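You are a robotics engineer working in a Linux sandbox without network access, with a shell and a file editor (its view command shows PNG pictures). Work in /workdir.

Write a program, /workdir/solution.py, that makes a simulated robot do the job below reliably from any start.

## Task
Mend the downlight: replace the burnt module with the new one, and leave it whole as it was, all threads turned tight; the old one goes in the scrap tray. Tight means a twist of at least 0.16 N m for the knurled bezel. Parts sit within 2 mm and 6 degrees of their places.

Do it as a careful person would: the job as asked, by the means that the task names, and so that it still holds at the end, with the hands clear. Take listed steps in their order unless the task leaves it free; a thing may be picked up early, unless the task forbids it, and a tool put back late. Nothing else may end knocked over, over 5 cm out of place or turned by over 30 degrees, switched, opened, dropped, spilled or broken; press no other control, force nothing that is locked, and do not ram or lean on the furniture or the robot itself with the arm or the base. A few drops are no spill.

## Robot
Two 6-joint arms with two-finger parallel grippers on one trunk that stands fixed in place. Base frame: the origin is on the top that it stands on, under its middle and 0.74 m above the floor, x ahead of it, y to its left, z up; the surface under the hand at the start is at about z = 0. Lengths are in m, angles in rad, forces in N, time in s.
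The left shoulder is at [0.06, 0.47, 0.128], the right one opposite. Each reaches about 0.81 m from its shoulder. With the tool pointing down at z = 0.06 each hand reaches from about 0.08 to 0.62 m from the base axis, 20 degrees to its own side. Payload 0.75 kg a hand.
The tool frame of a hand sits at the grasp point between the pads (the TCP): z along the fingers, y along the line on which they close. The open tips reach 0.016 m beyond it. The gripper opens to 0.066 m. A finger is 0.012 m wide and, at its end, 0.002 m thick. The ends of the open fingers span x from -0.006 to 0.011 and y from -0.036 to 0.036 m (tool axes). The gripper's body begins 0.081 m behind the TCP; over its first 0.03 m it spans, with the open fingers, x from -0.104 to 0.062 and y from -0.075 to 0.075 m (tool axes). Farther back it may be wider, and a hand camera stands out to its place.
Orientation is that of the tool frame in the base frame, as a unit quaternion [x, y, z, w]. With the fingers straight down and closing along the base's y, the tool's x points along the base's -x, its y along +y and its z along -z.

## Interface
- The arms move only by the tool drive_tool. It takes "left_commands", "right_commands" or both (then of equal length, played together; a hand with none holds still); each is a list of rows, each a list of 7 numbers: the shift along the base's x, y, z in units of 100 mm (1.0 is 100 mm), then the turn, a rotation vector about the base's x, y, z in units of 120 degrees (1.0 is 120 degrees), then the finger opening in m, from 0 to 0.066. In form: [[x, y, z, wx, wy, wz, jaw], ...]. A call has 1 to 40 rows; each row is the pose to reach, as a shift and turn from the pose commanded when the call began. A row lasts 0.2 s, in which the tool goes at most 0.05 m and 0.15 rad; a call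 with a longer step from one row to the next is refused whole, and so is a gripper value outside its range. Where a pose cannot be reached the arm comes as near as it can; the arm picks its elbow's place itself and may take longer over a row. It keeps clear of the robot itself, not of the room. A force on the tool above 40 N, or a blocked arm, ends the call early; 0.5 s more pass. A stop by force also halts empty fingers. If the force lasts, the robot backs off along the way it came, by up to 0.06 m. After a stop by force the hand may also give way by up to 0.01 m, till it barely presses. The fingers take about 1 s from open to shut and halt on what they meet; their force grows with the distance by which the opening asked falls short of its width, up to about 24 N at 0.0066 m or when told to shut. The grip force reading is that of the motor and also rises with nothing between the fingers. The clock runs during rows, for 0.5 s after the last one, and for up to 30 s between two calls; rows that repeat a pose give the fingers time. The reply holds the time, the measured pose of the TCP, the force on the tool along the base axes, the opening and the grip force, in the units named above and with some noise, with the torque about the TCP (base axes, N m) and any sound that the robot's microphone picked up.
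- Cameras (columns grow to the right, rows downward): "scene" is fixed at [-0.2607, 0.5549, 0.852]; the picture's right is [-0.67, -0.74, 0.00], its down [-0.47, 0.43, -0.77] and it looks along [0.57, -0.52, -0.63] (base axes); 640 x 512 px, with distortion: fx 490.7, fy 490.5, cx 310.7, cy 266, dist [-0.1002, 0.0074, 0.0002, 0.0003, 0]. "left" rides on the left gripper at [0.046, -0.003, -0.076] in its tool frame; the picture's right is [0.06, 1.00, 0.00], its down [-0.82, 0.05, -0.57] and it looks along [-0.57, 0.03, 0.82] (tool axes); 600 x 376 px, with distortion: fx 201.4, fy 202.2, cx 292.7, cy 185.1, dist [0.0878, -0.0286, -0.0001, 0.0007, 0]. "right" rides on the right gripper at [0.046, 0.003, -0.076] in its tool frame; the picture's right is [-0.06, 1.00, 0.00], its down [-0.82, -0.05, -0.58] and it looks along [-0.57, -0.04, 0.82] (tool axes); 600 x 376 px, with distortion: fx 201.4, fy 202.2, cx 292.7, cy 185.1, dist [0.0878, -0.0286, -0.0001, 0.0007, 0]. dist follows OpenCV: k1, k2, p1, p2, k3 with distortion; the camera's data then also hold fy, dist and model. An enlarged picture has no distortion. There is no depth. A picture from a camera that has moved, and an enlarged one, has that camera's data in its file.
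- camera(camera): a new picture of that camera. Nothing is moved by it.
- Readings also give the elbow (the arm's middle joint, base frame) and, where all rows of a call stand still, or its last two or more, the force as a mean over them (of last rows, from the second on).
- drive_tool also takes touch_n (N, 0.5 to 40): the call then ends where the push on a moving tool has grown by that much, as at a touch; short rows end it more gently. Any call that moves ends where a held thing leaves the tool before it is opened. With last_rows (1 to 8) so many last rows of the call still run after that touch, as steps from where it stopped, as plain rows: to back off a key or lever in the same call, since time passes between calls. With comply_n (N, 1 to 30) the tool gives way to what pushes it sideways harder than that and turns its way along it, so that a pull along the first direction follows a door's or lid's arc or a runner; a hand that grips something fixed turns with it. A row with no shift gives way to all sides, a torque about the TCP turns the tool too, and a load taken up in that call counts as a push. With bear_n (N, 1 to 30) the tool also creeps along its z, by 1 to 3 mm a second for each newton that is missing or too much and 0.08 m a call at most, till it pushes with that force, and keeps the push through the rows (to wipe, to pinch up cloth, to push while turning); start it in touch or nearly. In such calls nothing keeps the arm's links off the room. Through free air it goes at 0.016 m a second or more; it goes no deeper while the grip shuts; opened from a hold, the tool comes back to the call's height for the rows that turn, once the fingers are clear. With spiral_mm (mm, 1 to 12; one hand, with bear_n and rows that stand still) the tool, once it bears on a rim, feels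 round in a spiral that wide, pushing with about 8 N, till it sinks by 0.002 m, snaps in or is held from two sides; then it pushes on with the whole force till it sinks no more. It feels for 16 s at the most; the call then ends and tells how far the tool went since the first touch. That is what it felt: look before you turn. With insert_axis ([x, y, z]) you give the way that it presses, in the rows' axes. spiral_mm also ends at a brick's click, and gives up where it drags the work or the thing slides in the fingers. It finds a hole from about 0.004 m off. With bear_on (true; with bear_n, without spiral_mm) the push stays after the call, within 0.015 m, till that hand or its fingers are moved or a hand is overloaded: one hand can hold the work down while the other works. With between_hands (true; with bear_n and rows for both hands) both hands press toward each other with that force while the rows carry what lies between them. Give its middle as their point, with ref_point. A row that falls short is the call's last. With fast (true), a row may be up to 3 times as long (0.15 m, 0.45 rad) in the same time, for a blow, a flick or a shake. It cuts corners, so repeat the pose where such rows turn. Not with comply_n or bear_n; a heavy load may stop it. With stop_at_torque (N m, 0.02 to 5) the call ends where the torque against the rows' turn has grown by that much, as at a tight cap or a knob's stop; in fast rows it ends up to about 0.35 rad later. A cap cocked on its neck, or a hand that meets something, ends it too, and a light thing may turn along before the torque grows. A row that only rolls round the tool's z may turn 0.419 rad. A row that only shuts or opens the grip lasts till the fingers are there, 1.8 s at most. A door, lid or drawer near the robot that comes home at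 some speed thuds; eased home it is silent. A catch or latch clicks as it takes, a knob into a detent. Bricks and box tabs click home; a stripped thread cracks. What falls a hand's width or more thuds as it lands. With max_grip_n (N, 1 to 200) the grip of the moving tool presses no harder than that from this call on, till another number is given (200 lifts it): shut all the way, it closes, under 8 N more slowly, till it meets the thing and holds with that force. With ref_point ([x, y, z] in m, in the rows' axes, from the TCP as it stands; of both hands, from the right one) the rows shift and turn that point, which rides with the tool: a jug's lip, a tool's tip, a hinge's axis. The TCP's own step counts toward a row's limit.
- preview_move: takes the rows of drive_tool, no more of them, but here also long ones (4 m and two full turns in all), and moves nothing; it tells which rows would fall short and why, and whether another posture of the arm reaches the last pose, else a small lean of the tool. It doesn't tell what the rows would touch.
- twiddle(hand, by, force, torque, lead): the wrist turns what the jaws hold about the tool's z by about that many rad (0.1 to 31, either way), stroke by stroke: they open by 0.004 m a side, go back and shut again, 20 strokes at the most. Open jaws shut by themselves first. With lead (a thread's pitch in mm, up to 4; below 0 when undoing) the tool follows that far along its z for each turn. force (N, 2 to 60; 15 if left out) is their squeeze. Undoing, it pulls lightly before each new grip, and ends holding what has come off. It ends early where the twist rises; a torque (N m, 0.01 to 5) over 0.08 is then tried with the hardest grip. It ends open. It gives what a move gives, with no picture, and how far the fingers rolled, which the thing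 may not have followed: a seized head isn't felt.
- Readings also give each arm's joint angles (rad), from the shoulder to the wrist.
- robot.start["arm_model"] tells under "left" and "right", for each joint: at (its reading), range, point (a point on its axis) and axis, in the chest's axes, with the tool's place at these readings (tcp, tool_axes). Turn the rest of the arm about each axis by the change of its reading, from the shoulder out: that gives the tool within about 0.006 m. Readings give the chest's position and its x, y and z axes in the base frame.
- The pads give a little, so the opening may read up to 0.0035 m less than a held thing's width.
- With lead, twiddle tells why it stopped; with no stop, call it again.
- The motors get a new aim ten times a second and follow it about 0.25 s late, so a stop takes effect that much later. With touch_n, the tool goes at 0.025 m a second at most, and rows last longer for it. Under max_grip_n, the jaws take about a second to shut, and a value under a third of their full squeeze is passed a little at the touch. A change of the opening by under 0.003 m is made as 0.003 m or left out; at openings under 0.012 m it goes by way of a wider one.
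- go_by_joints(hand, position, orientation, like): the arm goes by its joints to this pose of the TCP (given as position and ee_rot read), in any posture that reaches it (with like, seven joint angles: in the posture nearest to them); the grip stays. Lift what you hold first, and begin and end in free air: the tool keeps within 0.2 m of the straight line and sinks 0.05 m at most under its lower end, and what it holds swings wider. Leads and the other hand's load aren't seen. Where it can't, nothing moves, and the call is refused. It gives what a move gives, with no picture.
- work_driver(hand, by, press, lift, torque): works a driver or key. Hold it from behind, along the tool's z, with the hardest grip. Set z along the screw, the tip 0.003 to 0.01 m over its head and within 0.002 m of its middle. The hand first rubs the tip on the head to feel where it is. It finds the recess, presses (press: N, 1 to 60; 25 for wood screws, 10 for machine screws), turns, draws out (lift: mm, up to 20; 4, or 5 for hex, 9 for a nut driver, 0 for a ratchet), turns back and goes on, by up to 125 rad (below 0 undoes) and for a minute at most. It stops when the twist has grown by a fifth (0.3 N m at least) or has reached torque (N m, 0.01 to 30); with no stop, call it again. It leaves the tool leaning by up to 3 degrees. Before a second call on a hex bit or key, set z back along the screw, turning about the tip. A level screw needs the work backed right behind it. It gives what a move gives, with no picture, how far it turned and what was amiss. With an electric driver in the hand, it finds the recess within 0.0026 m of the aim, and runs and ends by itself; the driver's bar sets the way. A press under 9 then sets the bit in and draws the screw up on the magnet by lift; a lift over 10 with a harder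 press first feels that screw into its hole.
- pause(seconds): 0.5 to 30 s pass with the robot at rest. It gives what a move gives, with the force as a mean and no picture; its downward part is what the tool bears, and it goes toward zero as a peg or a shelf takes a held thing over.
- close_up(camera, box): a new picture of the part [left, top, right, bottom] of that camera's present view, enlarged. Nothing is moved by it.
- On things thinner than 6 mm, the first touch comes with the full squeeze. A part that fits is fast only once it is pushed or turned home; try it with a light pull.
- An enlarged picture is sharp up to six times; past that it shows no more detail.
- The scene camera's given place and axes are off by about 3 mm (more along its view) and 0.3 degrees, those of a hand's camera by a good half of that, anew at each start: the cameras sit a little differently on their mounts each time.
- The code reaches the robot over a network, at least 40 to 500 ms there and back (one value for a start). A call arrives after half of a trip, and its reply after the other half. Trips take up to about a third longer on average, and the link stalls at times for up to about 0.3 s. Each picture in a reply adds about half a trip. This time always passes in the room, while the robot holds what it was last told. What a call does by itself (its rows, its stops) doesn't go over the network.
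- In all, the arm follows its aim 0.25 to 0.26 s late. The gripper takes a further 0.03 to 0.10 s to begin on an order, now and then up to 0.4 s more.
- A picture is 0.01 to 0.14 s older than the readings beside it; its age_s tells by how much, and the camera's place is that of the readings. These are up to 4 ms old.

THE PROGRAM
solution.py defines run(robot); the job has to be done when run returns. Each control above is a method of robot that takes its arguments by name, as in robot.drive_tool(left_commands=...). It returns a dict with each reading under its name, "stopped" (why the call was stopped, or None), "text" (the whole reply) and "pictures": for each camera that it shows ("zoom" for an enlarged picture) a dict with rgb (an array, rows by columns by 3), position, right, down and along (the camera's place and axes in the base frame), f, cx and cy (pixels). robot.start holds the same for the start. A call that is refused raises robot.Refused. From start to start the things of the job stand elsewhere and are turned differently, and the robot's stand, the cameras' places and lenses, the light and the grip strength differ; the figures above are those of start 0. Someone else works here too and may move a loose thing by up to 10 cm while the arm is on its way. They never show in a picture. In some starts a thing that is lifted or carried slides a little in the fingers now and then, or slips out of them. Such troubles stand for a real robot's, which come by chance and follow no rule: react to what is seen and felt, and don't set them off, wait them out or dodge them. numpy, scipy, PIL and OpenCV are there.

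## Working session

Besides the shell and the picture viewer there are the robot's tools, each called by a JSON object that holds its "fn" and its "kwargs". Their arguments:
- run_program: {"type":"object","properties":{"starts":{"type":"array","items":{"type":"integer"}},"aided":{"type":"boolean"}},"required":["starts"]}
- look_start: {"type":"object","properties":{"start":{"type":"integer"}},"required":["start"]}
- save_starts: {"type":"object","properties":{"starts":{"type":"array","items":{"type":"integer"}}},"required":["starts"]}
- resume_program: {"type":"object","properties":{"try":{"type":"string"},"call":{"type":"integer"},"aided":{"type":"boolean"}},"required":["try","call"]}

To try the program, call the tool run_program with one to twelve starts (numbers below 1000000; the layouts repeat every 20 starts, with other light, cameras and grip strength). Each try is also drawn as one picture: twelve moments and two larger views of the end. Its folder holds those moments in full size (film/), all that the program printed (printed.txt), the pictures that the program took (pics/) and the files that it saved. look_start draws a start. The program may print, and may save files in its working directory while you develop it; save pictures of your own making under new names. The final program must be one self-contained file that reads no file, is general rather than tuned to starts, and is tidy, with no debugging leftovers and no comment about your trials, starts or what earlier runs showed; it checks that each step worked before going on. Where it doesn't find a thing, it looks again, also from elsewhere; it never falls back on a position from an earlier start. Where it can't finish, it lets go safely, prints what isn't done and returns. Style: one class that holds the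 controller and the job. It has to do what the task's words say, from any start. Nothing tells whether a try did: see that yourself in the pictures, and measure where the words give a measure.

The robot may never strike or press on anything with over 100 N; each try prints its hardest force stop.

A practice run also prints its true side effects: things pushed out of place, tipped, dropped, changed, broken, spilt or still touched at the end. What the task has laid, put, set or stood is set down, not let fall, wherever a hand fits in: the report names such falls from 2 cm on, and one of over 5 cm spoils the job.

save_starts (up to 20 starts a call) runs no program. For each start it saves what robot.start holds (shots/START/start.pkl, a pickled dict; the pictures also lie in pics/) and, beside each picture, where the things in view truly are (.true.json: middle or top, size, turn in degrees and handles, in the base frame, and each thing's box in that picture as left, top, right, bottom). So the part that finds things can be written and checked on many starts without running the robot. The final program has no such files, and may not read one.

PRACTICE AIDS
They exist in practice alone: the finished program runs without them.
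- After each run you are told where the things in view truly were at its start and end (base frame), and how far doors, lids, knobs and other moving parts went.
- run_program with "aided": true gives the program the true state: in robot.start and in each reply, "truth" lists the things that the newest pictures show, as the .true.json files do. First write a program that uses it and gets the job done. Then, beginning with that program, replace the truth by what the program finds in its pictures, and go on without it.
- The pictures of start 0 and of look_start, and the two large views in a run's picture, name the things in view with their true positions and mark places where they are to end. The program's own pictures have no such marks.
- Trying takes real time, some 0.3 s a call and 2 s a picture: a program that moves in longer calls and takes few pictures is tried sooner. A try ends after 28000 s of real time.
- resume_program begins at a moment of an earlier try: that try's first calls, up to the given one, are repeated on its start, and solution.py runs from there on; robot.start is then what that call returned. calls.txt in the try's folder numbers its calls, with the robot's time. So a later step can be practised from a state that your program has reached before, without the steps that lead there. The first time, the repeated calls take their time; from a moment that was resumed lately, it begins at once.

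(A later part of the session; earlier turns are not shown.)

{"fn": "run_program", "kwargs": {"starts": [22,23,24,25,26,27,28,29,30,31,32,33]}}

```text
start 22: the program ran to its end; ended at 472 s after 379 calls; force stops 0; side effects: none; picture: runs/026_start22/film.png
truly, at the start (base frame, m): new module middle [0.09, -0.259, 0.008], turned 104.0 degrees; frosted lens middle [0.267, -0.1, 0.091], turned -90.0 degrees; knurled bezel middle [0.267, -0.1, 0.074], turned -90.0 degrees; scrap tray top [0.257, 0.185, 0.004], turned -87.0 degrees; scrap tray middle [0.257, 0.185, 0.018], turned -87.0 degrees; leaflet middle [0.481, -0.191, 0.133], turned -99.0 degrees
truly, at the end (base frame, m): round reflector middle [0.267, -0.099, 0.08], turned -88.0 degrees; frosted lens middle [0.267, -0.099, 0.09], turned -88.0 degrees; knurled bezel middle [0.267, -0.1, 0.075], turned 112.0 degrees; burnt module middle [0.255, 0.184, 0.012], turned -65.0 degrees; scrap tray top [0.257, 0.185, 0.004], turned -87.0 degrees; scrap tray middle [0.257, 0.185, 0.018], turned -87.0 degrees; leaflet middle [0.481, -0.191, 0.133], turned -99.0 degrees; screw holder middle [0.167, 0.76, 0.008], turned -90.0 degrees
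3] w 0.0659
363   451     grip r [ 0.5 -0.5 76.6] tilt [ 0.2 -0. ] q6 -2.75 F [2.4, 1.6, -0.6] M [-0.07, -0.15, 0.0] w 0.0556
364   456   >> ['stopped in row 11 (right hand): the torque grew by the amount asked; the commanded pose is now the measured one']
364   456   roll 5.60 r [ 0.6 -0.7 76.3] tilt [0.4 0.1] q6 -0.89 F [-1.3, -0.2, 0.2] M [0.25, -0.37, -0.27] w 0.0554
364   456   SNUG right 0.33999999999999997
365   457     roll 0.05 r [ 0.6 -0.7 76.3] tilt [0.4 0.1] q6 -0.86 F [-0.3, 0.0, 4.0] M [-0.05, 0.14, 0.29] w 0.0554
366   458     roll 0.05 r [ 0.6 -0.8 76.3] tilt [0.5 0. ] q6 -0.81 F [0.9, 0.5, 2.8] M [-0.16, 0.3, 0.33] w 0.0554
367   459     roll 0.05 r [ 0.6 -0.8 76.3] tilt [0.6 0. ] q6 -0.76 F [1.1, 1.0, 2.8] M [-0.13, 0.27, 0.34] w 0.0554
368   460     roll 0.05 r [ 0.5 -0.7 76.3] tilt [ 0.6 -0.1] q6 -0.71 F [0.8, -0.9, 1.8] M [-0.21, 0.13, 0.39] w 0.0554
369   461   grip r [ 0.2 -1.2 76.4] tilt [ 0.4 -0.1] q6 -0.71 F [-0.9, -2.0, 0.8] M [0.06, -0.08, 0.06] w 0.0659
370   462   roll 0.71 r [ 0.1 -0.9 76.4] tilt [ 0.3 -0. ] q6 -0.00 F [-0.3, -1.3, -0.7] M [0.0, 0.02, 0.03] w 0.0659
371   462   inspect bezel share 0.77 n 184 at [ 0.03 -0.11 48.65] tilt [0.02 0.02] yaw 90.1 d [ 0.03 -0.11  0.15]
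371   462   LET_GO right
371   462     CREEP right  0.008
372   463       .   8.0 r [ 0.6 -0.1 85.2] tilt [ 0.1 -0.6] q6 0.00 F [-0.7, -1.6, -1.2] M [-0.01, -0.02, 0.09] w 0.0659
373   464       .   8.0 r [ 0.5 -0.4 90.2] tilt [-0.1 -1.1] q6 0.00 F [0.2, 0.0, -2.0] M [0.04, -0.04, 0.06] w 0.0659
374   465       .   8.0 r [ 0.4  0.2 99.4] tilt [0.8 0.5] q6 0.00 F [1.8, 3.2, 0.0] M [-0.05, 0.02, 0.01] w 0.0659
375   466       .   8.0 r [ -0.3  -1.1 106.1] tilt [ 0.4 -0.3] q6 0.01 F [2.0, -1.2, -1.6] M [0.06, -0.03, 0.0] w 0.0659
376   467       .   2.6 r [  0.5   0.1 110.1] tilt [ 0.5 -0.2] q6 0.01 F [1.1, -1.4, -1.8] M [0.04, -0.06, 0.02] w 0.0659
377   468     travel err [0.4 0.5 1.1] r [  0.8   0.6 127.2] tilt [ 0.3 -0.4] q6 0.00 F [0.3, 0.5, -1.8] M [0.01, -0.03, -0.01] w 0.0659
The bezel is down and holds a twist of over 0.27 N m.
377   468 MARK s10 call 377
377   468 WITHDRAW
377   468   REST left
377   468   REST right
378   469     travel err [-0.1 -0.5  0.8] r [  0.7   0.1 138.8] tilt [ 0.3 -0.3] q6 0.00 F [1.4, 1.0, -2.0] M [0.0, -0.02, 0.0] w 0.0659
379   472     travel err [-2.5  1.7  0.5] r [  -7.5 -374.8  260.5] tilt [ 1.2 -0. ] q6 0.02 F [-0.4, -0.9, -2.1] M [0.05, -0.05, 0.02] w 0.0659
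379   472 MARK s11 call 379
The downlight is mended.

start 23: the program ran to its end; ended at 559 s after 459 calls; force stops 0; side effects: none; picture: runs/026_start23/film.png
truly, at the start (base frame, m): new module middle [0.251, -0.169, 0.008], turned 38.0 degrees; frosted lens middle [0.317, -0.05, 0.091], turned -90.0 degrees; knurled bezel middle [0.317, -0.05, 0.074], turned -90.0 degrees; scrap tray top [0.307, 0.235, 0.004], turned -87.0 degrees; leaflet middle [0.507, -0.187, 0.133], turned -92.0 degrees; scrap tray middle [0.307, 0.235, 0.018], turned -87.0 degrees
truly, at the end (base frame, m): new module middle [0.317, -0.05, 0.068], turned 90.0 degrees; round reflector middle [0.318, -0.049, 0.08], turned -87.0 degrees; frosted lens middle [0.318, -0.049, 0.091], turned -86.0 degrees; knurled bezel middle [0.092, -0.079, 0.026], turned 125.0 degrees; burnt module middle [0.308, 0.233, 0.012], turned -53.0 degrees; scrap tray middle [0.307, 0.235, 0.018], turned -87.0 degrees; leaflet middle [0.507, -0.187, 0.133], turned -92.0 degrees; screw holder middle [0.217, 0.81, 0.008], turned -90.0 degrees
.05, -0.01, -0.02] w 0.0553
438   525     spy bezel ['left'] None
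438   525     REST left
439   528       travel err [0.7 1.1 2.7] l [-41.1 527.1 262.7] tilt [0.7 0. ] q6 -0.01 F [1.7, -0.9, 3.0] M [0.0, 0.01, 0.03] w 0.0553
439   528     REST right
440   528     spy bezel ['scene'] None
441   532     travel err [-2.5 -0.3 -1. ] r [ -44.6 -244.3  239. ] tilt [-11.6  -0. ] q6 0.53 F [-2.1, -1.7, -2.6] M [0.01, -0.05, 0.07] w 0.0659
442   532     spy bezel ['right'] None
442   532     REST right
443   535       travel err [-1.9  0.1  3.7] r [ -43.8 -413.9  263.7] tilt [0.4 0. ] q6 -0.05 F [1.4, 1.3, 2.1] M [0.02, 0.04, -0.04] w 0.0659
443   535     REST left
444   535     spy bezel ['scene'] None
445   539     travel err [-3.7 -2.4 -4.5] l [-45.8 173.8 235.5] tilt [-11.7   0.9] q6 0.99 F [-2.6, 2.7, -1.6] M [-0.02, -0.03, -0.04] w 0.0553
446   539     spy bezel ['left'] None
446   539     REST left
447   544       travel err [-1.7  0.4  2.4] l [-43.5 526.3 262.4] tilt [ 1.  -0.2] q6 -0.03 F [2.2, -0.3, 1.4] M [0.01, 0.03, 0.04] w 0.0553
447   544     REST right
448   544     spy bezel ['scene'] None
449   548     travel err [ 0.8  1.5 -5.3] r [-41.3 -62.7 234.7] tilt [-11.6  -0.6] q6 0.90 F [-3.5, -3.0, -2.9] M [0.05, -0.04, 0.05] w 0.0659
450   548     spy bezel ['right'] None
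450   548     REST right
451   553       travel err [-0.3  0.1  3.3] r [ -42.1 -413.9  263.3] tilt [0.9 0.3] q6 -0.05 F [2.4, 1.2, 2.0] M [-0.03, 0.05, -0.02] w 0.0659
451   553     REST left
452   553     spy bezel ['scene'] None
453   554     travel err [ 1.6 -0.7  0.7] l [-110.3  505.3  240.7] tilt [-10.9   0.1] q6 0.12 F [1.0, 0.0, 1.4] M [-0.01, -0.07, -0.06] w 0.0553
454   554     spy bezel ['left'] None
454   554     REST left
455   556       travel err [ 0.7 -0.2 -4.9] l [-41.6 525.8 255.1] tilt [-1.1 -0.1] q6 -0.02 F [-1.7, -0.9, -1.8] M [-0.01, 0.03, 0.05] w 0.0553
455   556     REST right
456   556     spy bezel ['scene'] None
457   558     travel err [ 0.  -0.2  2.7] r [-111.9 -394.2  242.7] tilt [-11.2  -0.1] q6 0.07 F [1.5, 0.2, 0.7] M [-0.05, -0.08, 0.01] w 0.0659
458   558     spy bezel ['right'] None
Trying to put back the bezel: the bezel is nowhere to be seen.
458   558 MARK s9 call 458
458   558 WITHDRAW
458   558   REST left
458   558   REST right
459   559     travel err [ 1.4 -0.8 -5.3] r [ -40.9 -414.8  254.7] tilt [-1.4  0.1] q6 -0.06 F [-1.3, 0.0, -1.5] M [0.0, 0.07, -0.05] w 0.0659
459   559 MARK s10 call 459
Not done: put back the bezel; tighten the bezel.

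start 24: the program ran to its end; ended at 400 s after 340 calls; force stops 0; side effects: none; picture: runs/026_start24/film.png
truly, at the start (base frame, m): new module middle [0.181, -0.297, 0.008], turned -129.0 degrees; frosted lens middle [0.317, -0.05, 0.091], turned -90.0 degrees; knurled bezel middle [0.317, -0.05, 0.074], turned -90.0 degrees; scrap tray top [0.307, 0.235, 0.004], turned -87.0 degrees; leaflet middle [0.499, -0.163, 0.133], turned -81.0 degrees; scrap tray middle [0.307, 0.235, 0.018], turned -87.0 degrees
truly, at the end (base frame, m): frosted lens middle [0.316, -0.049, 0.091], turned -90.0 degrees; knurled bezel middle [0.317, -0.05, 0.075], turned 116.0 degrees; burnt module middle [0.31, 0.235, 0.012], turned -44.0 degrees; scrap tray top [0.307, 0.235, 0.004], turned -87.0 degrees; scrap tray middle [0.307, 0.235, 0.018], turned -87.0 degrees; leaflet middle [0.499, -0.163, 0.133], turned -81.0 degrees
] w 0.0656
324   381       .   0.0 r [-0.4 -0.  76.9] tilt [ 0.1 -0. ] q6 -2.82 F [-1.6, -2.5, -0.4] M [-0.03, 0.02, -0.07] w 0.0656
325   382     grip r [ 0.5 -0.7 76.9] tilt [-0.1  0. ] q6 -2.83 F [-2.0, -2.3, 0.8] M [-0.24, -0.04, -0.07] w 0.0551
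326   386   >> ['stopped in row 11 (right hand): the torque grew by the amount asked; the commanded pose is now the measured one']
326   386   roll 5.60 r [ 0.5 -0.3 76.6] tilt [-0.1  0.3] q6 -1.00 F [0.5, -1.1, 1.3] M [0.05, -0.12, -0.26] w 0.0551
326   386   SNUG right 0.3
327   387     roll 0.05 r [ 0.5 -0.3 76.6] tilt [-0.1  0.3] q6 -0.97 F [1.2, 0.6, 1.5] M [0.02, -0.05, 0.25] w 0.0551
328   388     roll 0.05 r [ 0.6 -0.3 76.6] tilt [-0.1  0.2] q6 -0.92 F [0.9, 0.7, 1.8] M [-0.01, 0.03, 0.25] w 0.0551
329   388     roll 0.05 r [ 0.5 -0.3 76.5] tilt [-0.2  0.2] q6 -0.87 F [0.2, 0.9, 1.5] M [-0.01, 0.05, 0.27] w 0.0551
330   389     roll 0.05 r [ 0.6 -0.3 76.5] tilt [-0.1  0.3] q6 -0.83 F [-0.2, -2.5, 0.1] M [0.21, -0.15, 0.36] w 0.0551
331   390   grip r [ 0.8  0.1 76.6] tilt [-0.1  0.3] q6 -0.82 F [-0.2, 1.3, 0.4] M [-0.06, 0.02, 0.06] w 0.0659
332   391   roll 0.82 r [-0.6  0.8 76.6] tilt [-0.3  0.5] q6 -0.01 F [-0.3, 0.9, 0.9] M [-0.05, 0.0, 0.03] w 0.0659
333   391   inspect bezel share 0.79 n 190 at [-0.06 -0.06 48.81] tilt [0.12 0.16] yaw 90.0 d [-0.06 -0.06  0.31]
333   391   LET_GO right
333   391     CREEP right  0.008
334   393       .   8.0 r [-0.6  1.1 85.3] tilt [-0.7  0.1] q6 -0.01 F [-1.8, -2.2, -1.3] M [0.08, -0.05, 0.03] w 0.0659
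335   393       .   8.0 r [-0.3  1.8 94.2] tilt [-0.8 -0.1] q6 -0.00 F [-0.6, -0.4, -1.4] M [0.03, 0.0, 0.06] w 0.0659
336   394       .   8.0 r [  0.2   1.8 103.6] tilt [-0.8 -0.3] q6 0.00 F [0.2, 0.2, -1.6] M [0.05, 0.0, 0.05] w 0.0659
337   395       .   5.6 r [ -0.4   1.5 110.2] tilt [-0.3  0.6] q6 0.00 F [2.6, 3.9, 0.9] M [0.02, -0.01, 0.06] w 0.0659
338   396     travel err [-1.6  0.8  1.1] r [ -1.9   2.4 127.3] tilt [-0.1  0.8] q6 0.01 F [0.8, 1.0, -1.4] M [0.0, -0.06, 0.05] w 0.0659
The bezel is down and holds a twist of over 0.26 N m.
338   396 MARK s10 call 338
338   396 WITHDRAW
338   396   REST left
338   396   REST right
339   396     travel err [-0.4 -0.  -0.8] r [ -2.3   2.3 137.2] tilt [-0.1  0.8] q6 0.01 F [0.5, 0.5, -0.7] M [0.02, -0.01, 0.07] w 0.0659
340   400     travel err [-4.6 -1.6  7. ] r [ -52.4 -431.6  267. ] tilt [ 1.2 -0.3] q6 -0.08 F [-0.2, 0.3, -0.9] M [0.03, -0.03, -0.06] w 0.0659
340   400 MARK s11 call 340
The downlight is mended.

start 25: the program ran to its end; ended at 369 s after 269 calls; force stops 0; side effects: none; picture: runs/026_start25/film.png
truly, at the start (base frame, m): new module middle [0.289, -0.261, 0.008], turned -173.0 degrees; frosted lens middle [0.317, -0.1, 0.091], turned -90.0 degrees; knurled bezel middle [0.317, -0.1, 0.074], turned -90.0 degrees; scrap tray top [0.307, 0.185, 0.004], turned -87.0 degrees; scrap tray middle [0.307, 0.185, 0.018], turned -87.0 degrees; leaflet middle [0.565, -0.047, 0.133], turned -89.0 degrees
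truly, at the end (base frame, m): new module middle [0.289, -0.261, 0.008], turned -173.0 degrees; round reflector middle [0.191, -0.055, 0.009], turned -73.0 degrees; frosted lens middle [0.191, -0.055, 0.02], turned -73.0 degrees; knurled bezel middle [0.202, -0.156, 0.026], turned 118.0 degrees; burnt module middle [0.229, -0.029, 0.008], turned -47.0 degrees; scrap tray top [0.307, 0.185, 0.004], turned -87.0 degrees; scrap tray middle [0.307, 0.185, 0.018], turned -87.0 degrees; screw holder middle [0.217, 0.76, 0.008], turned -90.0 degrees
64.4] tilt [0.7 0.1] q6 -0.01 F [1.5, -0.4, 2.2] M [-0.03, -0.01, 0.08] w 0.066
249   336     REST right
250   336     spy burnt module ['scene'] None
251   340     travel err [-2.   0.6 -1.3] r [ -48.7 -197.1  238.7] tilt [-11.   -0.4] q6 0.63 F [-1.6, -2.3, -1.7] M [-0.03, -0.02, 0.06] w 0.066
252   340     spy burnt module ['right'] None
252   340     REST right
253   343       travel err [-1.4 -1.9  2.8] r [ -48.1 -369.6  262.8] tilt [0.4 0. ] q6 0.02 F [1.1, 0.6, 0.9] M [-0.03, 0.04, -0.04] w 0.066
253   343     REST left
254   343     spy burnt module ['scene'] None
255   348     travel err [-1.9 -2.  -7.6] l [-48.8 220.6 232.5] tilt [-12.    0.8] q6 0.99 F [-1.9, 3.1, -2.3] M [-0.01, -0.06, -0.02] w 0.066
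256   348     spy burnt module ['left'] None
256   348     REST left
257   353       travel err [-2.   2.3  6.4] l [-48.6 574.6 266.4] tilt [1.1 0.1] q6 -0.01 F [2.0, 0.0, 1.9] M [-0.03, 0.07, 0.03] w 0.066
257   353     REST right
258   353     spy burnt module ['scene'] None
259   357     travel err [-5.7  3.8 -8.8] r [-52.5 -13.9 231.2] tilt [-11.6  -0.8] q6 1.02 F [-2.8, -2.5, -1.7] M [0.04, -0.06, 0.01] w 0.066
260   357     spy burnt module ['right'] None
260   357     REST right
261   362       travel err [-2.5 -2.8  7.7] r [ -49.2 -370.5  267.7] tilt [0.6 0. ] q6 0.01 F [1.2, -0.2, 1.3] M [0.01, 0.02, -0.04] w 0.066
261   362     REST left
262   362     spy burnt module ['scene'] None
263   364     travel err [ 0.6 -0.6  3. ] l [-116.2  551.8  243. ] tilt [-11.4  -0.1] q6 0.12 F [1.8, 0.4, 1.5] M [0.01, 0.01, -0.02] w 0.066
264   364     spy burnt module ['left'] None
264   364     REST left
265   365       travel err [ 0.9 -0.8 -5. ] l [-46.1 571.5 255. ] tilt [-0.8  0.1] q6 -0.00 F [-1.8, -0.5, -2.2] M [-0.02, 0.08, 0.03] w 0.066
265   365     REST right
266   365     spy burnt module ['scene'] None
267   367     travel err [-0.1 -0.1  1.2] r [-116.8 -347.7  241.2] tilt [-11.  -0.] q6 0.15 F [2.3, 0.0, 0.9] M [-0.02, -0.06, 0.04] w 0.066
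268   367     spy burnt module ['right'] None
Trying to scrap the burnt module: the burnt module is nowhere to be seen.
268   367 MARK s6 call 268
268   367 WITHDRAW
268   367   REST left
268   367   REST right
269   369     travel err [ 2.9 -0.6 -2.5] r [ -44.1 -368.3  257.5] tilt [-1.   0.4] q6 0.02 F [-1.2, 0.8, -2.0] M [0.03, 0.06, -0.06] w 0.066
269   369 MARK s7 call 269
Not done: scrap the burnt module; fit the new module; put back the reflector and the lens; put back the bezel; tighten the bezel.

start 26: the program ran to its end; ended at 477 s after 346 calls; force stops 0; side effects: none; picture: runs/026_start26/film.png
truly, at the start (base frame, m): new module middle [0.221, -0.226, 0.008], turned -113.0 degrees; frosted lens middle [0.267, -0.05, 0.091], turned -90.0 degrees; knurled bezel middle [0.267, -0.05, 0.074], turned -90.0 degrees; scrap tray top [0.257, 0.235, 0.004], turned -87.0 degrees; leaflet middle [0.472, -0.168, 0.133], turned -86.0 degrees; scrap tray middle [0.257, 0.235, 0.018], turned -87.0 degrees
truly, at the end (base frame, m): new module middle [0.267, -0.05, 0.068], turned -90.0 degrees; round reflector middle [0.267, -0.05, 0.08], turned -93.0 degrees; frosted lens middle [0.267, -0.05, 0.091], turned -93.0 degrees; knurled bezel middle [0.267, -0.05, 0.075], turned 118.0 degrees; burnt module middle [0.257, 0.232, 0.012], turned -66.0 degrees; scrap tray top [0.257, 0.235, 0.004], turned -87.0 degrees; scrap tray middle [0.257, 0.235, 0.018], turned -87.0 degrees; leaflet middle [0.472, -0.168, 0.133], turned -86.0 degrees
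.07] w 0.0661
329   453     SETTLE right  0.001
330   454       .  -0.0 r [ 0.2  0.3 79.1] tilt [0.1 0.1] q6 -2.80 F [-1.5, -2.9, -0.7] M [-0.07, 0.0, 0.09] w 0.0661
331   455       .  -1.7 r [ 0.7  1.  78.6] tilt [0.2 0.4] q6 -2.80 F [1.6, 2.7, -0.1] M [-0.05, -0.01, 0.03] w 0.0661
332   456       .  -1.4 r [ 0.3  0.4 77.4] tilt [0.2 0.3] q6 -2.80 F [1.7, 0.5, 0.6] M [0.07, 0.01, 0.01] w 0.0661
333   458     grip r [ 0.1  0.2 77.4] tilt [0.1 0.2] q6 -2.80 F [2.6, 3.5, 0.2] M [0.02, 0.09, 0.0] w 0.056
334   462   >> ['stopped in row 11 (right hand): the torque grew by the amount asked; the commanded pose is now the measured one']
334   462   roll 5.60 r [ 0.1  0.9 77. ] tilt [0.3 0.3] q6 -0.95 F [0.2, 0.5, 2.8] M [-0.05, 0.27, -0.23] w 0.056
334   462   SNUG right 0.3
335   463     roll 0.05 r [ 0.2  0.9 77. ] tilt [0.3 0.4] q6 -0.93 F [0.7, 1.2, 1.1] M [-0.18, 0.3, 0.27] w 0.056
336   464     roll 0.05 r [ 0.2  0.9 76.9] tilt [0.3 0.4] q6 -0.88 F [-0.3, 1.9, 1.9] M [-0.21, 0.31, 0.33] w 0.056
337   465   grip r [-0.5 -0.4 76.8] tilt [0.2 0.1] q6 -0.87 F [0.0, -2.2, 0.3] M [0.06, 0.01, 0.07] w 0.0661
338   467   roll 0.87 r [-0.1 -1.2 77. ] tilt [ 0.4 -0.2] q6 -0.00 F [-0.9, -2.6, -0.5] M [0.07, 0.0, 0.01] w 0.0661
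339   467   inspect bezel share 0.75 n 180 at [-0.05 -0.38 48.97] tilt [-0.01  0.18] yaw 90.2 d [-0.05 -0.38  0.47]
339   467   LET_GO right
339   467     CREEP right  0.008
340   468       .   8.0 r [ 0.9  0.6 87.2] tilt [ 0.3 -0.5] q6 0.00 F [-1.7, -3.5, -1.1] M [0.01, -0.03, 0.02] w 0.0661
341   470       .   8.0 r [-0.6 -1.2 92.5] tilt [-0.2 -1.2] q6 0.00 F [0.0, -0.1, -2.5] M [-0.01, -0.05, -0.01] w 0.0661
342   470       .   8.0 r [  0.   -0.2 103.4] tilt [ 0.3 -0.1] q6 0.00 F [3.0, 4.7, 0.7] M [-0.04, -0.02, 0.0] w 0.0661
343   472       .   6.3 r [ -1.1  -2.2 108.9] tilt [0.3 0.1] q6 0.00 F [1.8, 4.0, 0.5] M [0.02, -0.04, -0.01] w 0.0661
344   472     travel err [0.2 0.2 0.2] r [ -0.9  -2.  125.1] tilt [0.4 0.1] q6 0.00 F [-0.6, 0.4, -1.7] M [0.0, -0.01, 0.0] w 0.0661
The bezel is down and holds a twist of over 0.24 N m.
344   472 MARK s10 call 344
344   472 WITHDRAW
344   472   REST left
344   472   REST right
345   474     travel err [0.4 0.9 0.1] r [ -0.5  -1.1 138.1] tilt [0.5 0.3] q6 0.00 F [-0.5, -0.4, -1.4] M [-0.01, -0.04, 0.0] w 0.0661
346   477     travel err [-3.   2.9  2.1] r [  -2.7 -417.1  262.1] tilt [ 1.3 -0. ] q6 0.02 F [-0.6, -1.0, -2.9] M [0.01, -0.05, 0.0] w 0.0661
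346   477 MARK s11 call 346
The downlight is mended.

start 27: the program ran to its end; ended at 422 s after 337 calls; force stops 0; side effects: none; picture: runs/026_start27/film.png
truly, at the start (base frame, m): new module middle [0.389, -0.279, 0.008], turned -111.0 degrees; frosted lens middle [0.367, -0.15, 0.091], turned -90.0 degrees; knurled bezel middle [0.367, -0.15, 0.074], turned -90.0 degrees; scrap tray top [0.357, 0.135, 0.004], turned -87.0 degrees; leaflet middle [0.575, -0.173, 0.133], turned -85.0 degrees; screw holder middle [0.267, 0.71, 0.008], turned -90.0 degrees; scrap tray middle [0.357, 0.135, 0.018], turned -87.0 degrees
truly, at the end (base frame, m): frosted lens middle [0.367, -0.149, 0.091], turned -90.0 degrees; knurled bezel middle [0.367, -0.15, 0.075], turned 114.0 degrees; burnt module middle [0.36, 0.132, 0.012], turned -50.0 degrees; scrap tray top [0.357, 0.135, 0.004], turned -87.0 degrees; screw holder middle [0.267, 0.71, 0.008], turned -90.0 degrees; scrap tray middle [0.357, 0.135, 0.018], turned -87.0 degrees
.7] M [-0.03, 0.05, -0.04] w 0.066
321   402     grip r [ 0.4  0.3 75.9] tilt [0.1 0.1] q6 -2.84 F [3.1, 3.2, 0.6] M [0.04, 0.03, -0.07] w 0.0561
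322   406   >> ['stopped in row 11 (right hand): the torque grew by the amount asked; the commanded pose is now the measured one']
322   406   roll 5.60 r [ 0.6  0.7 75.1] tilt [0.1 0.1] q6 -1.01 F [0.2, 1.8, 3.5] M [-0.03, 0.22, -0.21] w 0.0561
322   406   SNUG right 0.32999999999999996
323   407     roll 0.05 r [ 0.7  0.7 75.2] tilt [0.3 0.1] q6 -0.99 F [1.7, 0.6, 3.3] M [-0.07, 0.21, 0.26] w 0.0561
324   408     roll 0.05 r [ 0.7  0.7 75.3] tilt [0.2 0.2] q6 -0.95 F [-1.0, -0.3, 0.6] M [-0.01, 0.25, 0.29] w 0.0561
325   408     roll 0.05 r [ 0.7  0.7 75.3] tilt [0.3 0.2] q6 -0.90 F [0.2, -1.1, 0.0] M [0.07, 0.25, 0.33] w 0.0561
326   409     roll 0.05 r [ 0.7  0.7 75.1] tilt [0.2 0.1] q6 -0.85 F [0.5, -1.0, -1.0] M [0.02, 0.25, 0.33] w 0.0561
327   410   grip r [ 0.9  0.9 75.2] tilt [0.3 0.2] q6 -0.83 F [-0.3, -0.6, 0.6] M [0.0, 0.05, 0.05] w 0.066
328   412   roll 0.83 r [ 0.2  1.5 75.1] tilt [0.1 0.4] q6 -0.02 F [0.9, 1.1, -0.2] M [0.05, 0.02, 0.06] w 0.066
329   412   inspect bezel share 0.74 n 177 at [ 0.07 -0.19 48.48] tilt [0.04 0.07] yaw 90.1 d [ 0.07 -0.19 -0.02]
329   412   LET_GO right
329   412     CREEP right  0.008
330   413       .   8.0 r [ 1.   2.2 83.2] tilt [-0.2 -0. ] q6 -0.01 F [-1.5, -1.4, -0.8] M [0.04, 0.0, 0.03] w 0.066
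331   414       .   8.0 r [ 0.2  1.5 88.1] tilt [-0.6 -0.4] q6 -0.00 F [1.1, -0.1, -1.9] M [0.01, -0.01, 0.07] w 0.066
332   415       .   8.0 r [ 0.4  2.7 96.1] tilt [0.4 0.9] q6 -0.00 F [3.2, 3.3, -0.8] M [0.0, 0.01, -0.05] w 0.066
333   416       .   8.0 r [ -0.4   0.  104.7] tilt [-0.   0.4] q6 -0.01 F [-0.1, 1.1, -1.3] M [0.0, -0.01, 0.01] w 0.066
334   416       .   2.8 r [  1.7   1.7 109. ] tilt [0.3 0.7] q6 -0.01 F [-0.6, -0.9, -1.3] M [0.07, 0.04, 0.02] w 0.066
335   417     travel err [-0.2 -0.3 -2.8] r [  1.4   1.4 122.1] tilt [0.3 0.6] q6 -0.01 F [1.1, 0.2, -2.0] M [0.04, 0.02, -0.02] w 0.066
The bezel is down and holds a twist of over 0.24 N m.
335   417 MARK s10 call 335
335   417 WITHDRAW
335   417   REST left
335   417   REST right
336   418     travel err [0.2 0.4 0.2] r [  1.6   1.8 138.2] tilt [0.3 0.6] q6 -0.01 F [-0.4, 0.4, -0.4] M [0.04, 0.0, 0.03] w 0.066
337   422     travel err [-4.1  0.2  1.8] r [ -99.2 -328.6  261.8] tilt [ 0.9 -0.2] q6 -0.07 F [0.1, -0.1, -0.8] M [0.02, 0.02, -0.04] w 0.066
337   422 MARK s11 call 337
The downlight is mended.

start 28: the program ran to its end; ended at 441 s after 360 calls; force stops 0; side effects: none; picture: runs/026_start28/film.png
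truly, at the start (base frame, m): new module middle [0.429, -0.338, 0.008], turned 5.0 degrees; frosted lens middle [0.367, -0.1, 0.091], turned -90.0 degrees; knurled bezel middle [0.367, -0.1, 0.074], turned -90.0 degrees; scrap tray top [0.357, 0.185, 0.004], turned -87.0 degrees; scrap tray middle [0.357, 0.185, 0.018], turned -87.0 degrees; leaflet middle [0.576, -0.007, 0.133], turned -81.0 degrees
truly, at the end (base frame, m): new module middle [0.367, -0.1, 0.068], turned 90.0 degrees; frosted lens middle [0.366, -0.1, 0.091], turned -89.0 degrees; knurled bezel middle [0.367, -0.1, 0.075], turned 112.0 degrees; burnt module middle [0.356, 0.184, 0.012], turned -59.0 degrees; scrap tray top [0.357, 0.185, 0.004], turned -87.0 degrees; screw holder middle [0.267, 0.76, 0.008], turned -90.0 degrees; scrap tray middle [0.357, 0.185, 0.018], turned -87.0 degrees
 0.03] w 0.0661
344   422       .  -0.0 r [ 0.6  0.3 77.6] tilt [0.5 0.2] q6 -2.71 F [-2.5, -2.5, -0.6] M [-0.03, 0.0, 0.04] w 0.0661
345   423     grip r [ 0.4  1.1 77.7] tilt [0.4 0.3] q6 -2.71 F [-3.8, -2.3, -0.2] M [0.1, -0.03, 0.07] w 0.0554
346   426   >> ['stopped in row 12 (right hand): the torque grew by the amount asked; the commanded pose is now the measured one']
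346   426   roll 5.60 r [-0.2 -0.7 77.2] tilt [ 0.1 -0.1] q6 -0.85 F [0.2, 1.1, 1.3] M [-0.03, -0.05, -0.28] w 0.0554
346   426   SNUG right 0.29
347   427     roll 0.05 r [-0.3 -0.8 77.2] tilt [ 0.  -0.1] q6 -0.83 F [-1.0, -1.9, 0.6] M [0.07, 0.0, 0.24] w 0.0554
348   428     roll 0.05 r [-0.3 -0.8 77.2] tilt [ 0.  -0.1] q6 -0.78 F [-1.9, -1.8, 0.1] M [0.2, -0.13, 0.3] w 0.0554
349   429     roll 0.05 r [-0.4 -0.8 77.2] tilt [ 0.1 -0.1] q6 -0.73 F [-1.6, -2.0, -0.2] M [0.23, -0.18, 0.32] w 0.0554
350   430   grip r [-0.3 -0.7 77.2] tilt [-0.  -0.1] q6 -0.72 F [0.2, -0.7, 1.2] M [-0.02, 0.05, 0.03] w 0.0661
351   431   roll 0.72 r [-1.1  1.4 77.1] tilt [-0.2  0.4] q6 -0.01 F [-0.3, -0.2, 0.0] M [0.01, -0.05, 0.03] w 0.0661
352   431   inspect bezel share 0.75 n 180 at [-0.02 -0.03 48.67] tilt [0.22 0.05] yaw 90.5 d [-0.02 -0.03  0.17]
352   431   LET_GO right
352   431     CREEP right  0.008
353   432       .   8.0 r [-2.9 -1.1 82.7] tilt [-1.  -0.6] q6 -0.00 F [-1.4, 0.1, -1.4] M [0.05, -0.02, 0.01] w 0.0661
354   433       .   8.0 r [-1.8 -0.1 89.6] tilt [-0.7 -0.3] q6 -0.00 F [-0.4, 0.6, -1.8] M [0.04, -0.02, 0.04] w 0.0661
355   434       .   8.0 r [-0.7  1.1 98.3] tilt [-0.2  0.3] q6 -0.00 F [0.1, -0.5, -2.3] M [0.04, 0.01, -0.02] w 0.0661
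356   435       .   8.0 r [ -1.2   0.1 106.3] tilt [-0.2  0.3] q6 0.00 F [-0.3, 0.0, -2.0] M [0.04, 0.0, -0.02] w 0.0661
357   436       .   3.5 r [ -1.    0.4 109.4] tilt [-0.2  0.3] q6 0.00 F [-1.5, -0.4, -2.0] M [0.03, 0.01, -0.02] w 0.0661
358   437     travel err [0.7 0.9 0.2] r [ -0.3   1.3 125.6] tilt [-0.2  0.2] q6 0.00 F [-0.1, 0.1, -1.6] M [0.03, -0.01, 0.03] w 0.0661
The bezel is down and holds a twist of over 0.26 N m.
358   437 MARK s10 call 358
358   437 WITHDRAW
358   437   REST left
358   437   REST right
359   438     travel err [0.4 0.2 0.2] r [  0.1   1.5 138.2] tilt [-0.2  0.2] q6 0.00 F [-0.6, -0.8, -2.0] M [0.05, 0.0, 0.04] w 0.0661
360   441     travel err [-5.2  1.6  1.2] r [-103.  -366.4  261.2] tilt [1.3 0. ] q6 0.09 F [0.5, -0.1, -1.5] M [0.03, -0.05, 0.05] w 0.0661
360   441 MARK s11 call 360
The downlight is mended.

start 29: the program ran to its end; ended at 445 s after 364 calls; force stops 0; side effects: none; picture: runs/026_start29/film.png
truly, at the start (base frame, m): new module middle [0.338, -0.245, 0.008], turned -26.0 degrees; frosted lens middle [0.367, -0.05, 0.091], turned -90.0 degrees; knurled bezel middle [0.367, -0.05, 0.074], turned -90.0 degrees; scrap tray top [0.357, 0.235, 0.004], turned -87.0 degrees; scrap tray middle [0.357, 0.235, 0.018], turned -87.0 degrees; leaflet middle [0.582, -0.035, 0.133], turned -80.0 degrees
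truly, at the end (base frame, m): round reflector middle [0.367, -0.051, 0.08], turned -89.0 degrees; frosted lens middle [0.367, -0.051, 0.091], turned -90.0 degrees; knurled bezel middle [0.367, -0.05, 0.075], turned 117.0 degrees; burnt module middle [0.357, 0.235, 0.012], turned -29.0 degrees; scrap tray top [0.357, 0.234, 0.004], turned -87.0 degrees; scrap tray middle [0.357, 0.234, 0.018], turned -87.0 degrees; screw holder middle [0.267, 0.81, 0.008], turned -90.0 degrees
 F [-3.6, -3.2, -1.1] M [0.0, 0.06, -0.05] w 0.066
348   425       .  -3.8 r [ 1.4  2.  82.2] tilt [0.3 0.4] q6 -2.80 F [1.6, 2.3, 0.8] M [-0.04, 0.01, -0.01] w 0.066
349   426       .  -3.5 r [-0.1 -0.2 76.1] tilt [0.1 0.1] q6 -2.81 F [2.1, 2.8, 0.2] M [-0.02, -0.01, -0.02] w 0.066
350   427     grip r [-1.   0.5 75.8] tilt [0.  0.2] q6 -2.81 F [2.4, 3.9, 0.3] M [-0.01, 0.03, -0.02] w 0.0552
351   431   >> ['stopped in row 11 (right hand): the torque grew by the amount asked; the commanded pose is now the measured one']
351   431   roll 5.60 r [-0.9  0.7 75.4] tilt [0.3 0.5] q6 -0.93 F [0.5, -0.6, 0.8] M [0.08, 0.16, -0.22] w 0.0552
351   431   SNUG right 0.32
352   432     roll 0.05 r [-0.9  0.7 75.4] tilt [0.2 0.4] q6 -0.91 F [0.8, 1.4, 1.0] M [-0.07, 0.27, 0.32] w 0.0552
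353   432     roll 0.05 r [-0.9  0.7 75.4] tilt [0.3 0.4] q6 -0.86 F [0.9, 0.9, -0.7] M [-0.08, 0.41, 0.33] w 0.0552
354   434   grip r [-0.7  0.6 75.4] tilt [0.4 0.3] q6 -0.86 F [0.0, 0.2, 0.1] M [-0.01, 0.02, 0.04] w 0.066
355   435   roll 0.86 r [-0.8  0.6 75.4] tilt [0.4 0.4] q6 -0.00 F [0.3, 0.3, 0.6] M [-0.02, 0.04, 0.04] w 0.066
356   435   inspect bezel share 0.66 n 158 at [-0.41  0.08 48.89] tilt [ 0.26 -0.01] yaw 90.0 d [-0.41  0.08  0.39]
356   435   LET_GO right
356   435     CREEP right  0.008
357   436       .   8.0 r [-0.   1.4 85.1] tilt [0.4 0.2] q6 0.00 F [-1.9, -3.7, -1.2] M [0.0, 0.03, 0.02] w 0.066
358   437       .   8.0 r [-0.6  0.6 94.4] tilt [-0.  -0.3] q6 0.00 F [-1.5, -1.9, -1.3] M [0.03, 0.01, 0.03] w 0.066
359   438       .   8.0 r [-1.4 -0.7 99. ] tilt [-0.  -0.3] q6 0.00 F [2.6, 2.3, -0.5] M [0.06, -0.04, 0.04] w 0.066
360   438       .   8.0 r [ -0.3  -0.3 106.4] tilt [ 0.2 -0.2] q6 0.00 F [-0.2, -0.2, -1.3] M [0.0, -0.01, 0.0] w 0.066
361   439       .   1.5 r [  0.5   1.2 111. ] tilt [0.8 0.8] q6 0.00 F [2.7, 5.0, -0.2] M [-0.02, 0.02, 0.01] w 0.066
362   440     travel err [-1.3 -0.6 -0.8] r [ -0.8   0.6 126.2] tilt [0.6 0.5] q6 0.00 F [0.4, 0.2, -1.4] M [0.03, 0.01, 0.04] w 0.066
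The bezel is down and holds a twist of over 0.24 N m.
362   440 MARK s10 call 362
362   440 WITHDRAW
362   440   REST left
362   440   REST right
363   441     travel err [-0.6  0.2  0.5] r [ -1.3   0.9 138.5] tilt [0.7 0.8] q6 0.00 F [-0.2, -0.6, -2.1] M [0.02, -0.06, 0.03] w 0.066
364   445     travel err [-7.7  3.5  0.5] r [ -92.1 -420.   260.5] tilt [ 1.2 -0.2] q6 0.00 F [-0.2, -1.0, -1.3] M [0.01, 0.02, 0.03] w 0.066
364   445 MARK s11 call 364
The downlight is mended.

start 30: the program ran to its end; ended at 74 s after 42 calls; force stops 0; side effects: none; picture: runs/026_start30/film.png
truly, at the start (base frame, m): new module middle [0.252, -0.057, 0.008], turned 109.0 degrees; frosted lens middle [0.317, 0.05, 0.091], turned -90.0 degrees; knurled bezel middle [0.317, 0.05, 0.074], turned -90.0 degrees; scrap tray top [0.307, 0.335, 0.004], turned -87.0 degrees; leaflet middle [0.491, -0.053, 0.133], turned -92.0 degrees; scrap tray middle [0.307, 0.335, 0.018], turned -87.0 degrees
truly, at the end (base frame, m): new module middle [0.252, -0.057, 0.008], turned 109.0 degrees; frosted lens middle [0.317, 0.05, 0.091], turned -90.0 degrees; knurled bezel middle [0.317, 0.05, 0.074], turned -90.0 degrees; scrap tray top [0.307, 0.335, 0.004], turned -87.0 degrees; scrap tray middle [0.307, 0.335, 0.018], turned -87.0 degrees
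ot refused: row 1 steps farther than a row can; nothing moved.
 22    45 RECOVER
 23    48 UNSCREW
 23    48   CLASP left 0.0485 2.8
 24    50     travel err [-15.4  40.7  19. ] l [-17.   38.8 134.7] tilt [-7.8 -8.9] q6 -0.34 F [2.9, -3.5, -0.4] M [0.07, -0.03, 0.04] w 0.0659
 25    52     travel err [-16.9 -30.8  12.7] l [-18.  -33.3 128.5] tilt [ -5.4 -11.9] q6 -0.17 F [-2.3, 2.9, -1.0] M [0.04, 0.02, -0.04] w 0.0659
Trying to unscrew the bezel: the robot refused: row 1 steps farther than a row can; nothing moved.
 25    52 RECOVER
 26    54 UNSCREW
 26    54   CLASP left 0.0485 2.8
 27    56     travel err [  4.1 -15.7  18.2] l [  4.3 -17.  133.8] tilt [ 1.2 -6.6] q6 -0.02 F [-0.5, 1.7, -0.8] M [0.0, 0.05, -0.02] w 0.0659
 28    57     travel err [ 5.1 -2.1 -3.5] l [  5.5  -1.9 112. ] tilt [2.2 0.7] q6 0.02 F [-1.8, 1.8, 0.1] M [-0.08, 0.01, -0.01] w 0.0659
Trying to unscrew the bezel: the robot refused: row 1 steps farther than a row can; nothing moved.
 28    57 RECOVER
 29    59 UNSCREW
 29    59   CLASP left 0.0485 2.8
 30    61     travel err [ 6.6  6.4 -4.1] l [  6.8   6.9 111.4] tilt [0.9 2.4] q6 0.00 F [-0.2, -1.2, -1.1] M [-0.05, -0.06, -0.01] w 0.0659
Trying to unscrew the bezel: the robot refused: row 1 steps farther than a row can; nothing moved.
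 30    61 RECOVER
 31    63 UNSCREW
 31    63   CLASP left 0.0485 2.8
 32    64     travel err [-1.8  1.8 -3.4] l [ -1.7   2.2 112.1] tilt [0.3 1.9] q6 -0.04 F [1.8, -3.3, 0.5] M [0.07, -0.03, 0.04] w 0.0659
Trying to unscrew the bezel: the robot refused: row 1 steps farther than a row can; nothing moved.
 32    64 RECOVER
 33    67 UNSCREW
 33    67   CLASP left 0.0485 2.8
 34    68     travel err [ 0.9  4.7 -4.7] l [  0.8   4.9 110.8] tilt [-0.6  1.2] q6 -0.05 F [2.3, -4.5, 0.3] M [-0.02, 0.01, 0.01] w 0.0659
Trying to unscrew the bezel: the robot refused: row 1 steps farther than a row can; nothing moved.
 34    68 MARK s3 call 34
 34    68 WITHDRAW
 34    68   REST left
 35    69     travel err [4.4 1.4 6.9] l [  5.4   6.1 144.9] tilt [0.3 0.1] q6 -0.01 F [-0.3, -0.3, -1.5] M [-0.04, 0.01, -0.01] w 0.0659
 36    74     travel err [-10.9 151.5   2.8] l [-62.3 580.3 262.8] tilt [3.2 2.9] q6 -0.57 F [-1.7, -1.8, -2.3] M [0.0, -0.03, 0.02] w 0.0659
 36    74   REST right
 36    74 MARK s4 call 36
Not done: unscrew the bezel; take off the bezel; take off the lens and the reflector; scrap the burnt module; fit the new module; put back the reflector and the lens; put back the bezel; tighten the bezel.

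start 31: the program ran to its end; ended at 60 s after 45 calls; force stops 0; side effects: none; picture: runs/026_start31/film.png
truly, at the start (base frame, m): new module middle [0.138, -0.063, 0.008], turned 101.0 degrees; frosted lens middle [0.317, 0.0, 0.091], turned -90.0 degrees; knurled bezel middle [0.317, 0.0, 0.074], turned -90.0 degrees; scrap tray top [0.307, 0.285, 0.004], turned -87.0 degrees; scrap tray middle [0.307, 0.285, 0.018], turned -87.0 degrees; leaflet middle [0.517, -0.141, 0.133], turned -84.0 degrees
truly, at the end (base frame, m): new module middle [0.138, -0.063, 0.008], turned 101.0 degrees; frosted lens middle [0.317, 0.0, 0.091], turned -90.0 degrees; knurled bezel middle [0.317, 0.0, 0.074], turned -90.0 degrees; scrap tray top [0.307, 0.285, 0.004], turned -87.0 degrees; scrap tray middle [0.307, 0.285, 0.018], turned -87.0 degrees; screw holder middle [0.217, 0.86, 0.008], turned -90.0 degrees
.7  96.  120. ] tilt [-1.8  2.1] q6 0.02 F [3.4, -3.4, 0.6] M [-0.07, 0.0, -0.01] w 0.0659
 27    42     travel err [ 1.  -0.6  3.1] l [-53.6  95.3 139.1] tilt [-1.4  1.8] q6 0.05 F [0.6, 0.9, -1.1] M [-0.08, -0.01, -0.02] w 0.0659
 27    42 UNSCREW
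 27    42   CLASP left 0.0485 2.8
 28    43     travel err [-2.5 -0.4  6.7] l [ -2.3  -0.  122.2] tilt [1.  1.9] q6 0.05 F [-1.9, 5.5, -1.5] M [0.01, 0.06, -0.05] w 0.0659
 29    44     travel err [ 1.4  2.8 -3.1] l [  1.3   3.3 112.4] tilt [-0.2  2.1] q6 -0.02 F [3.3, -5.3, 0.5] M [0.09, -0.01, 0.02] w 0.0659
Trying to unscrew the bezel: the robot refused: row 1 steps farther than a row can; nothing moved.
 29    44 RECOVER
 30    46 UNSCREW
 30    46   CLASP left 0.0485 2.8
 31    47     travel err [-1.   0.2 -1.9] l [ -1.1   0.3 113.6] tilt [-0.4  0.5] q6 -0.04 F [2.6, -5.9, 0.6] M [0.02, -0.02, 0.06] w 0.0659
Trying to unscrew the bezel: the robot refused: row 1 steps farther than a row can; nothing moved.
 31    47 RECOVER
 32    48 UNSCREW
 32    48   CLASP left 0.0485 2.8
 33    49     travel err [0.  0.3 1. ] l [  0.    0.1 116.5] tilt [-0.  -0.6] q6 -0.03 F [3.9, -6.6, 0.4] M [0.03, 0.0, -0.03] w 0.0659
Trying to unscrew the bezel: the robot refused: row 1 steps farther than a row can; nothing moved.
 33    49 RECOVER
 34    51 UNSCREW
 34    51   CLASP left 0.0485 2.8
 35    52     travel err [-0.1 -0.9  3.6] l [ -0.   -1.1 119.1] tilt [ 0.2 -0.9] q6 -0.02 F [-2.6, 5.7, -0.9] M [-0.05, -0.03, -0.04] w 0.0659
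Trying to unscrew the bezel: the robot refused: row 1 steps farther than a row can; nothing moved.
 35    52 RECOVER
 36    54 UNSCREW
 36    54   CLASP left 0.0485 2.8
 37    54     travel err [ 0.5  0.1 -0.2] l [  0.6   0.2 115.3] tilt [0.1 0.2] q6 -0.02 F [-3.0, 3.3, -0.7] M [-0.06, 0.03, 0.02] w 0.0659
Trying to unscrew the bezel: the robot refused: row 1 steps farther than a row can; nothing moved.
 37    54 MARK s3 call 37
 37    54 WITHDRAW
 37    54   REST left
 38    55     travel err [ 0.5 -0.8 -1. ] l [  1.1  -0.6 137. ] tilt [0.2 0.1] q6 -0.01 F [-1.7, 5.2, -0.7] M [-0.04, 0.0, -0.04] w 0.0659
 39    60     travel err [-20.7  87.8  14.1] l [-66.8 557.9 274.1] tilt [-0.3 -0.4] q6 -0.44 F [-0.6, -0.8, -2.6] M [0.0, -0.03, 0.05] w 0.0659
 39    60   REST right
 39    60 MARK s4 call 39
Not done: unscrew the bezel; take off the bezel; take off the lens and the reflector; scrap the burnt module; fit the new module; put back the reflector and the lens; put back the bezel; tighten the bezel.

start 32: the program ran to its end; ended at 108 s after 70 calls; force stops 2, the hardest at 56 N; side effects: none; picture: runs/026_start32/film.png
truly, at the start (base frame, m): new module middle [0.142, -0.062, 0.008], turned -130.0 degrees; frosted lens middle [0.367, 0.0, 0.091], turned -90.0 degrees; knurled bezel middle [0.367, 0.0, 0.074], turned -90.0 degrees; scrap tray top [0.357, 0.285, 0.004], turned -87.0 degrees; scrap tray middle [0.357, 0.285, 0.018], turned -87.0 degrees; leaflet middle [0.618, 0.061, 0.133], turned -93.0 degrees
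truly, at the end (base frame, m): new module middle [0.143, -0.064, 0.008], turned -130.0 degrees; frosted lens middle [0.367, 0.0, 0.091], turned -90.0 degrees; knurled bezel middle [0.367, 0.0, 0.074], turned -90.0 degrees; scrap tray top [0.357, 0.285, 0.004], turned -87.0 degrees
ops so far: 2, the hardest at 56 N']
 59    90     travel err [-180.8   69.1  212.5] l [-177.6   58.3  343.9] tilt [ 15.3 -52. ] q6 -1.24 F [1.4, -3.1, -0.7] M [-0.02, 0.01, -0.03] w 0.066
Trying to unscrew the bezel: the robot refused: row 1 steps farther than a row can; nothing moved.
 59    90 RECOVER
 60    92   >> ['stops so far: 2, the hardest at 56 N']
 60    92 UNSCREW
 60    92   CLASP left 0.0485 2.8
 61    93     >> ['stops so far: 2, the hardest at 56 N']
 62    96     >> ['the left forearm leant on something, up to 59 N', 'hardest press of base, trunk or arm so far: 47 N', 'stops so far: 3, the hardest at 56 N', 'stopped in row 7 (left hand): the arm was blocked (forearm on something outside); the commanded pose is now the measured one']
Trying to unscrew the bezel: stopped in row 7 (left hand): the arm was blocked (forearm on something outside); the commanded pose is now the measured one.
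 62    96 RECOVER
 63    97   >> ['the left forearm leant on something, up to 11 N', 'hardest press of base, trunk or arm so far: 47 N', 'stops so far: 3, the hardest at 56 N']
 63    97 UNSCREW
 63    97   CLASP left 0.0485 2.8
 64    99     >> ['the left forearm leant on something, up to 8 N', 'hardest press of base, trunk or arm so far: 47 N', 'stops so far: 3, the hardest at 56 N']
 64    99     travel err [-158.8    3.9   67. ] l [-156.3   -6.   200.9] tilt [ 12.2 -47.1] q6 -1.44 F [1.1, -1.5, -3.3] M [-0.05, -0.04, -0.01] w 0.066
 65   104     >> ['hardest press of base, trunk or arm so far: 47 N', 'stops so far: 3, the hardest at 56 N']
 66   104     >> ['hardest press of base, trunk or arm so far: 47 N', 'stops so far: 3, the hardest at 56 N']
 66   104     travel err [124.7  49.  366.6] l [122.3  41.7 503.3] tilt [-11.5 -34.8] q6 -1.61 F [-0.4, 0.4, -0.5] M [-0.02, -0.02, -0.04] w 0.066
Trying to unscrew the bezel: the robot refused: row 1 steps farther than a row can; nothing moved.
 66   104 MARK s3 call 66
 66   104 WITHDRAW
 66   104   REST left
 67   108     >> ['hardest press of base, trunk or arm so far: 47 N', 'stops so far: 3, the hardest at 56 N']
 67   108     travel err [287.9 -85.1 321.8] l [202.  368.9 601.4] tilt [  6.9 -43.8] q6 -1.44 F [2.1, -0.3, 1.0] M [-0.01, 0.05, 0.03] w 0.066
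 67   108   REST right
 67   108 MARK s4 call 67
Not done: unscrew the bezel; take off the bezel; take off the lens and the reflector; scrap the burnt module; fit the new module; put back the reflector and the lens; put back the bezel; tighten the bezel.

start 33: the program ran to its end; ended at 130 s after 124 calls; force stops 11, the hardest at 60 N; side effects: none; picture: runs/026_start33/film.png
truly, at the start (base frame, m): new module middle [0.404, -0.097, 0.008], turned -46.0 degrees; frosted lens middle [0.367, 0.0, 0.091], turned -90.0 degrees; knurled bezel middle [0.367, 0.0, 0.074], turned -90.0 degrees; scrap tray top [0.357, 0.285, 0.004], turned -87.0 degrees; scrap tray middle [0.357, 0.285, 0.018], turned -87.0 degrees; leaflet middle [0.594, 0.043, 0.133], turned -99.0 degrees
truly, at the end (base frame, m): new module middle [0.404, -0.097, 0.008], turned -46.0 degrees; frosted lens middle [0.367, 0.0, 0.091], turned -90.0 degrees; knurled bezel middle [0.367, 0.0, 0.074], turned -90.0 degrees; scrap tray top [0.357, 0.285, 0.004], turned -87.0 degrees; scrap tray middle [0.357, 0.285, 0.018], turned -87.0 degrees; leaflet middle [0.594, 0.043, 0.133], turned -99.0 degrees
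ECOVER
114   121   >> ['stops so far: 9, the hardest at 60 N']
114   121   LET_GO left
114   121     CREEP left  0.008
115   122       >> ['stops so far: 10, the hardest at 60 N', 'stopped in row 1 (left hand): the force on the tool passed its limit at 46 N (the readings are from after the stop); the commanded pose is now the measured one']
Trying to take the hands away: stopped in row 1 (left hand): the force on the tool passed its limit at 46 N (the readings are from after the stop); the commanded pose is now the measured one.
115   122 RECOVER
116   124   >> ['stops so far: 10, the hardest at 60 N']
116   124   LET_GO left
116   124     CREEP left  0.008
117   124       >> ['stops so far: 10, the hardest at 60 N']
117   124       .   8.0 l [-122.8   68.6   73.6] tilt [-49.9 -24.6] q6 -0.38 F [-2.6, 2.7, 1.0] M [0.01, -0.02, -0.04] w 0.066
118   125       >> ['stops so far: 10, the hardest at 60 N']
118   125       .   8.0 l [-132.1   61.9   55.8] tilt [-48.6 -26.8] q6 -0.44 F [3.7, 2.5, 3.1] M [-0.1, -0.36, 0.49] w 0.066
119   126       >> ['stops so far: 10, the hardest at 60 N']
119   126       .   8.0 l [-133.5   56.2   51.6] tilt [-47.4 -29.2] q6 -0.51 F [8.6, 16.5, 28.2] M [1.14, -3.33, 1.2] w 0.066
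120   127       >> ['stops so far: 10, the hardest at 60 N']
120   127       .   8.0 l [-131.4   65.1   54. ] tilt [-49.3 -26.2] q6 -0.49 F [-9.1, 21.5, 21.2] M [-0.56, -2.56, 2.65] w 0.066
121   128       >> ['stops so far: 10, the hardest at 60 N']
121   128       .   8.0 l [-116.6   65.9   51.1] tilt [-50.5 -23.7] q6 -0.40 F [-3.5, 2.1, 3.0] M [0.06, -0.07, 0.1] w 0.066
122   129     >> ['stops so far: 10, the hardest at 60 N']
122   129     travel err [  5.1  -4.9 -14.8] l [-111.7   61.2   52.5] tilt [-51.  -23.1] q6 -0.35 F [-12.1, 15.1, 17.9] M [1.58, -0.84, 1.46] w 0.066
122   129 WITHDRAW
122   129   REST left
123   130     >> ['stops so far: 11, the hardest at 60 N', 'stopped in row 3 (left hand): the force on the tool passed its limit at 40 N (the readings are from after the stop); the commanded pose is now the measured one']
Trying to take the hands away: stopped in row 3 (left hand): the force on the tool passed its limit at 40 N (the readings are from after the stop); the commanded pose is now the measured one.
123   130 MARK s4 call 123
Not done: unscrew the bezel; take off the bezel; take off the lens and the reflector; scrap the burnt module; fit the new module; put back the reflector and the lens; put back the bezel; tighten the bezel.
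```

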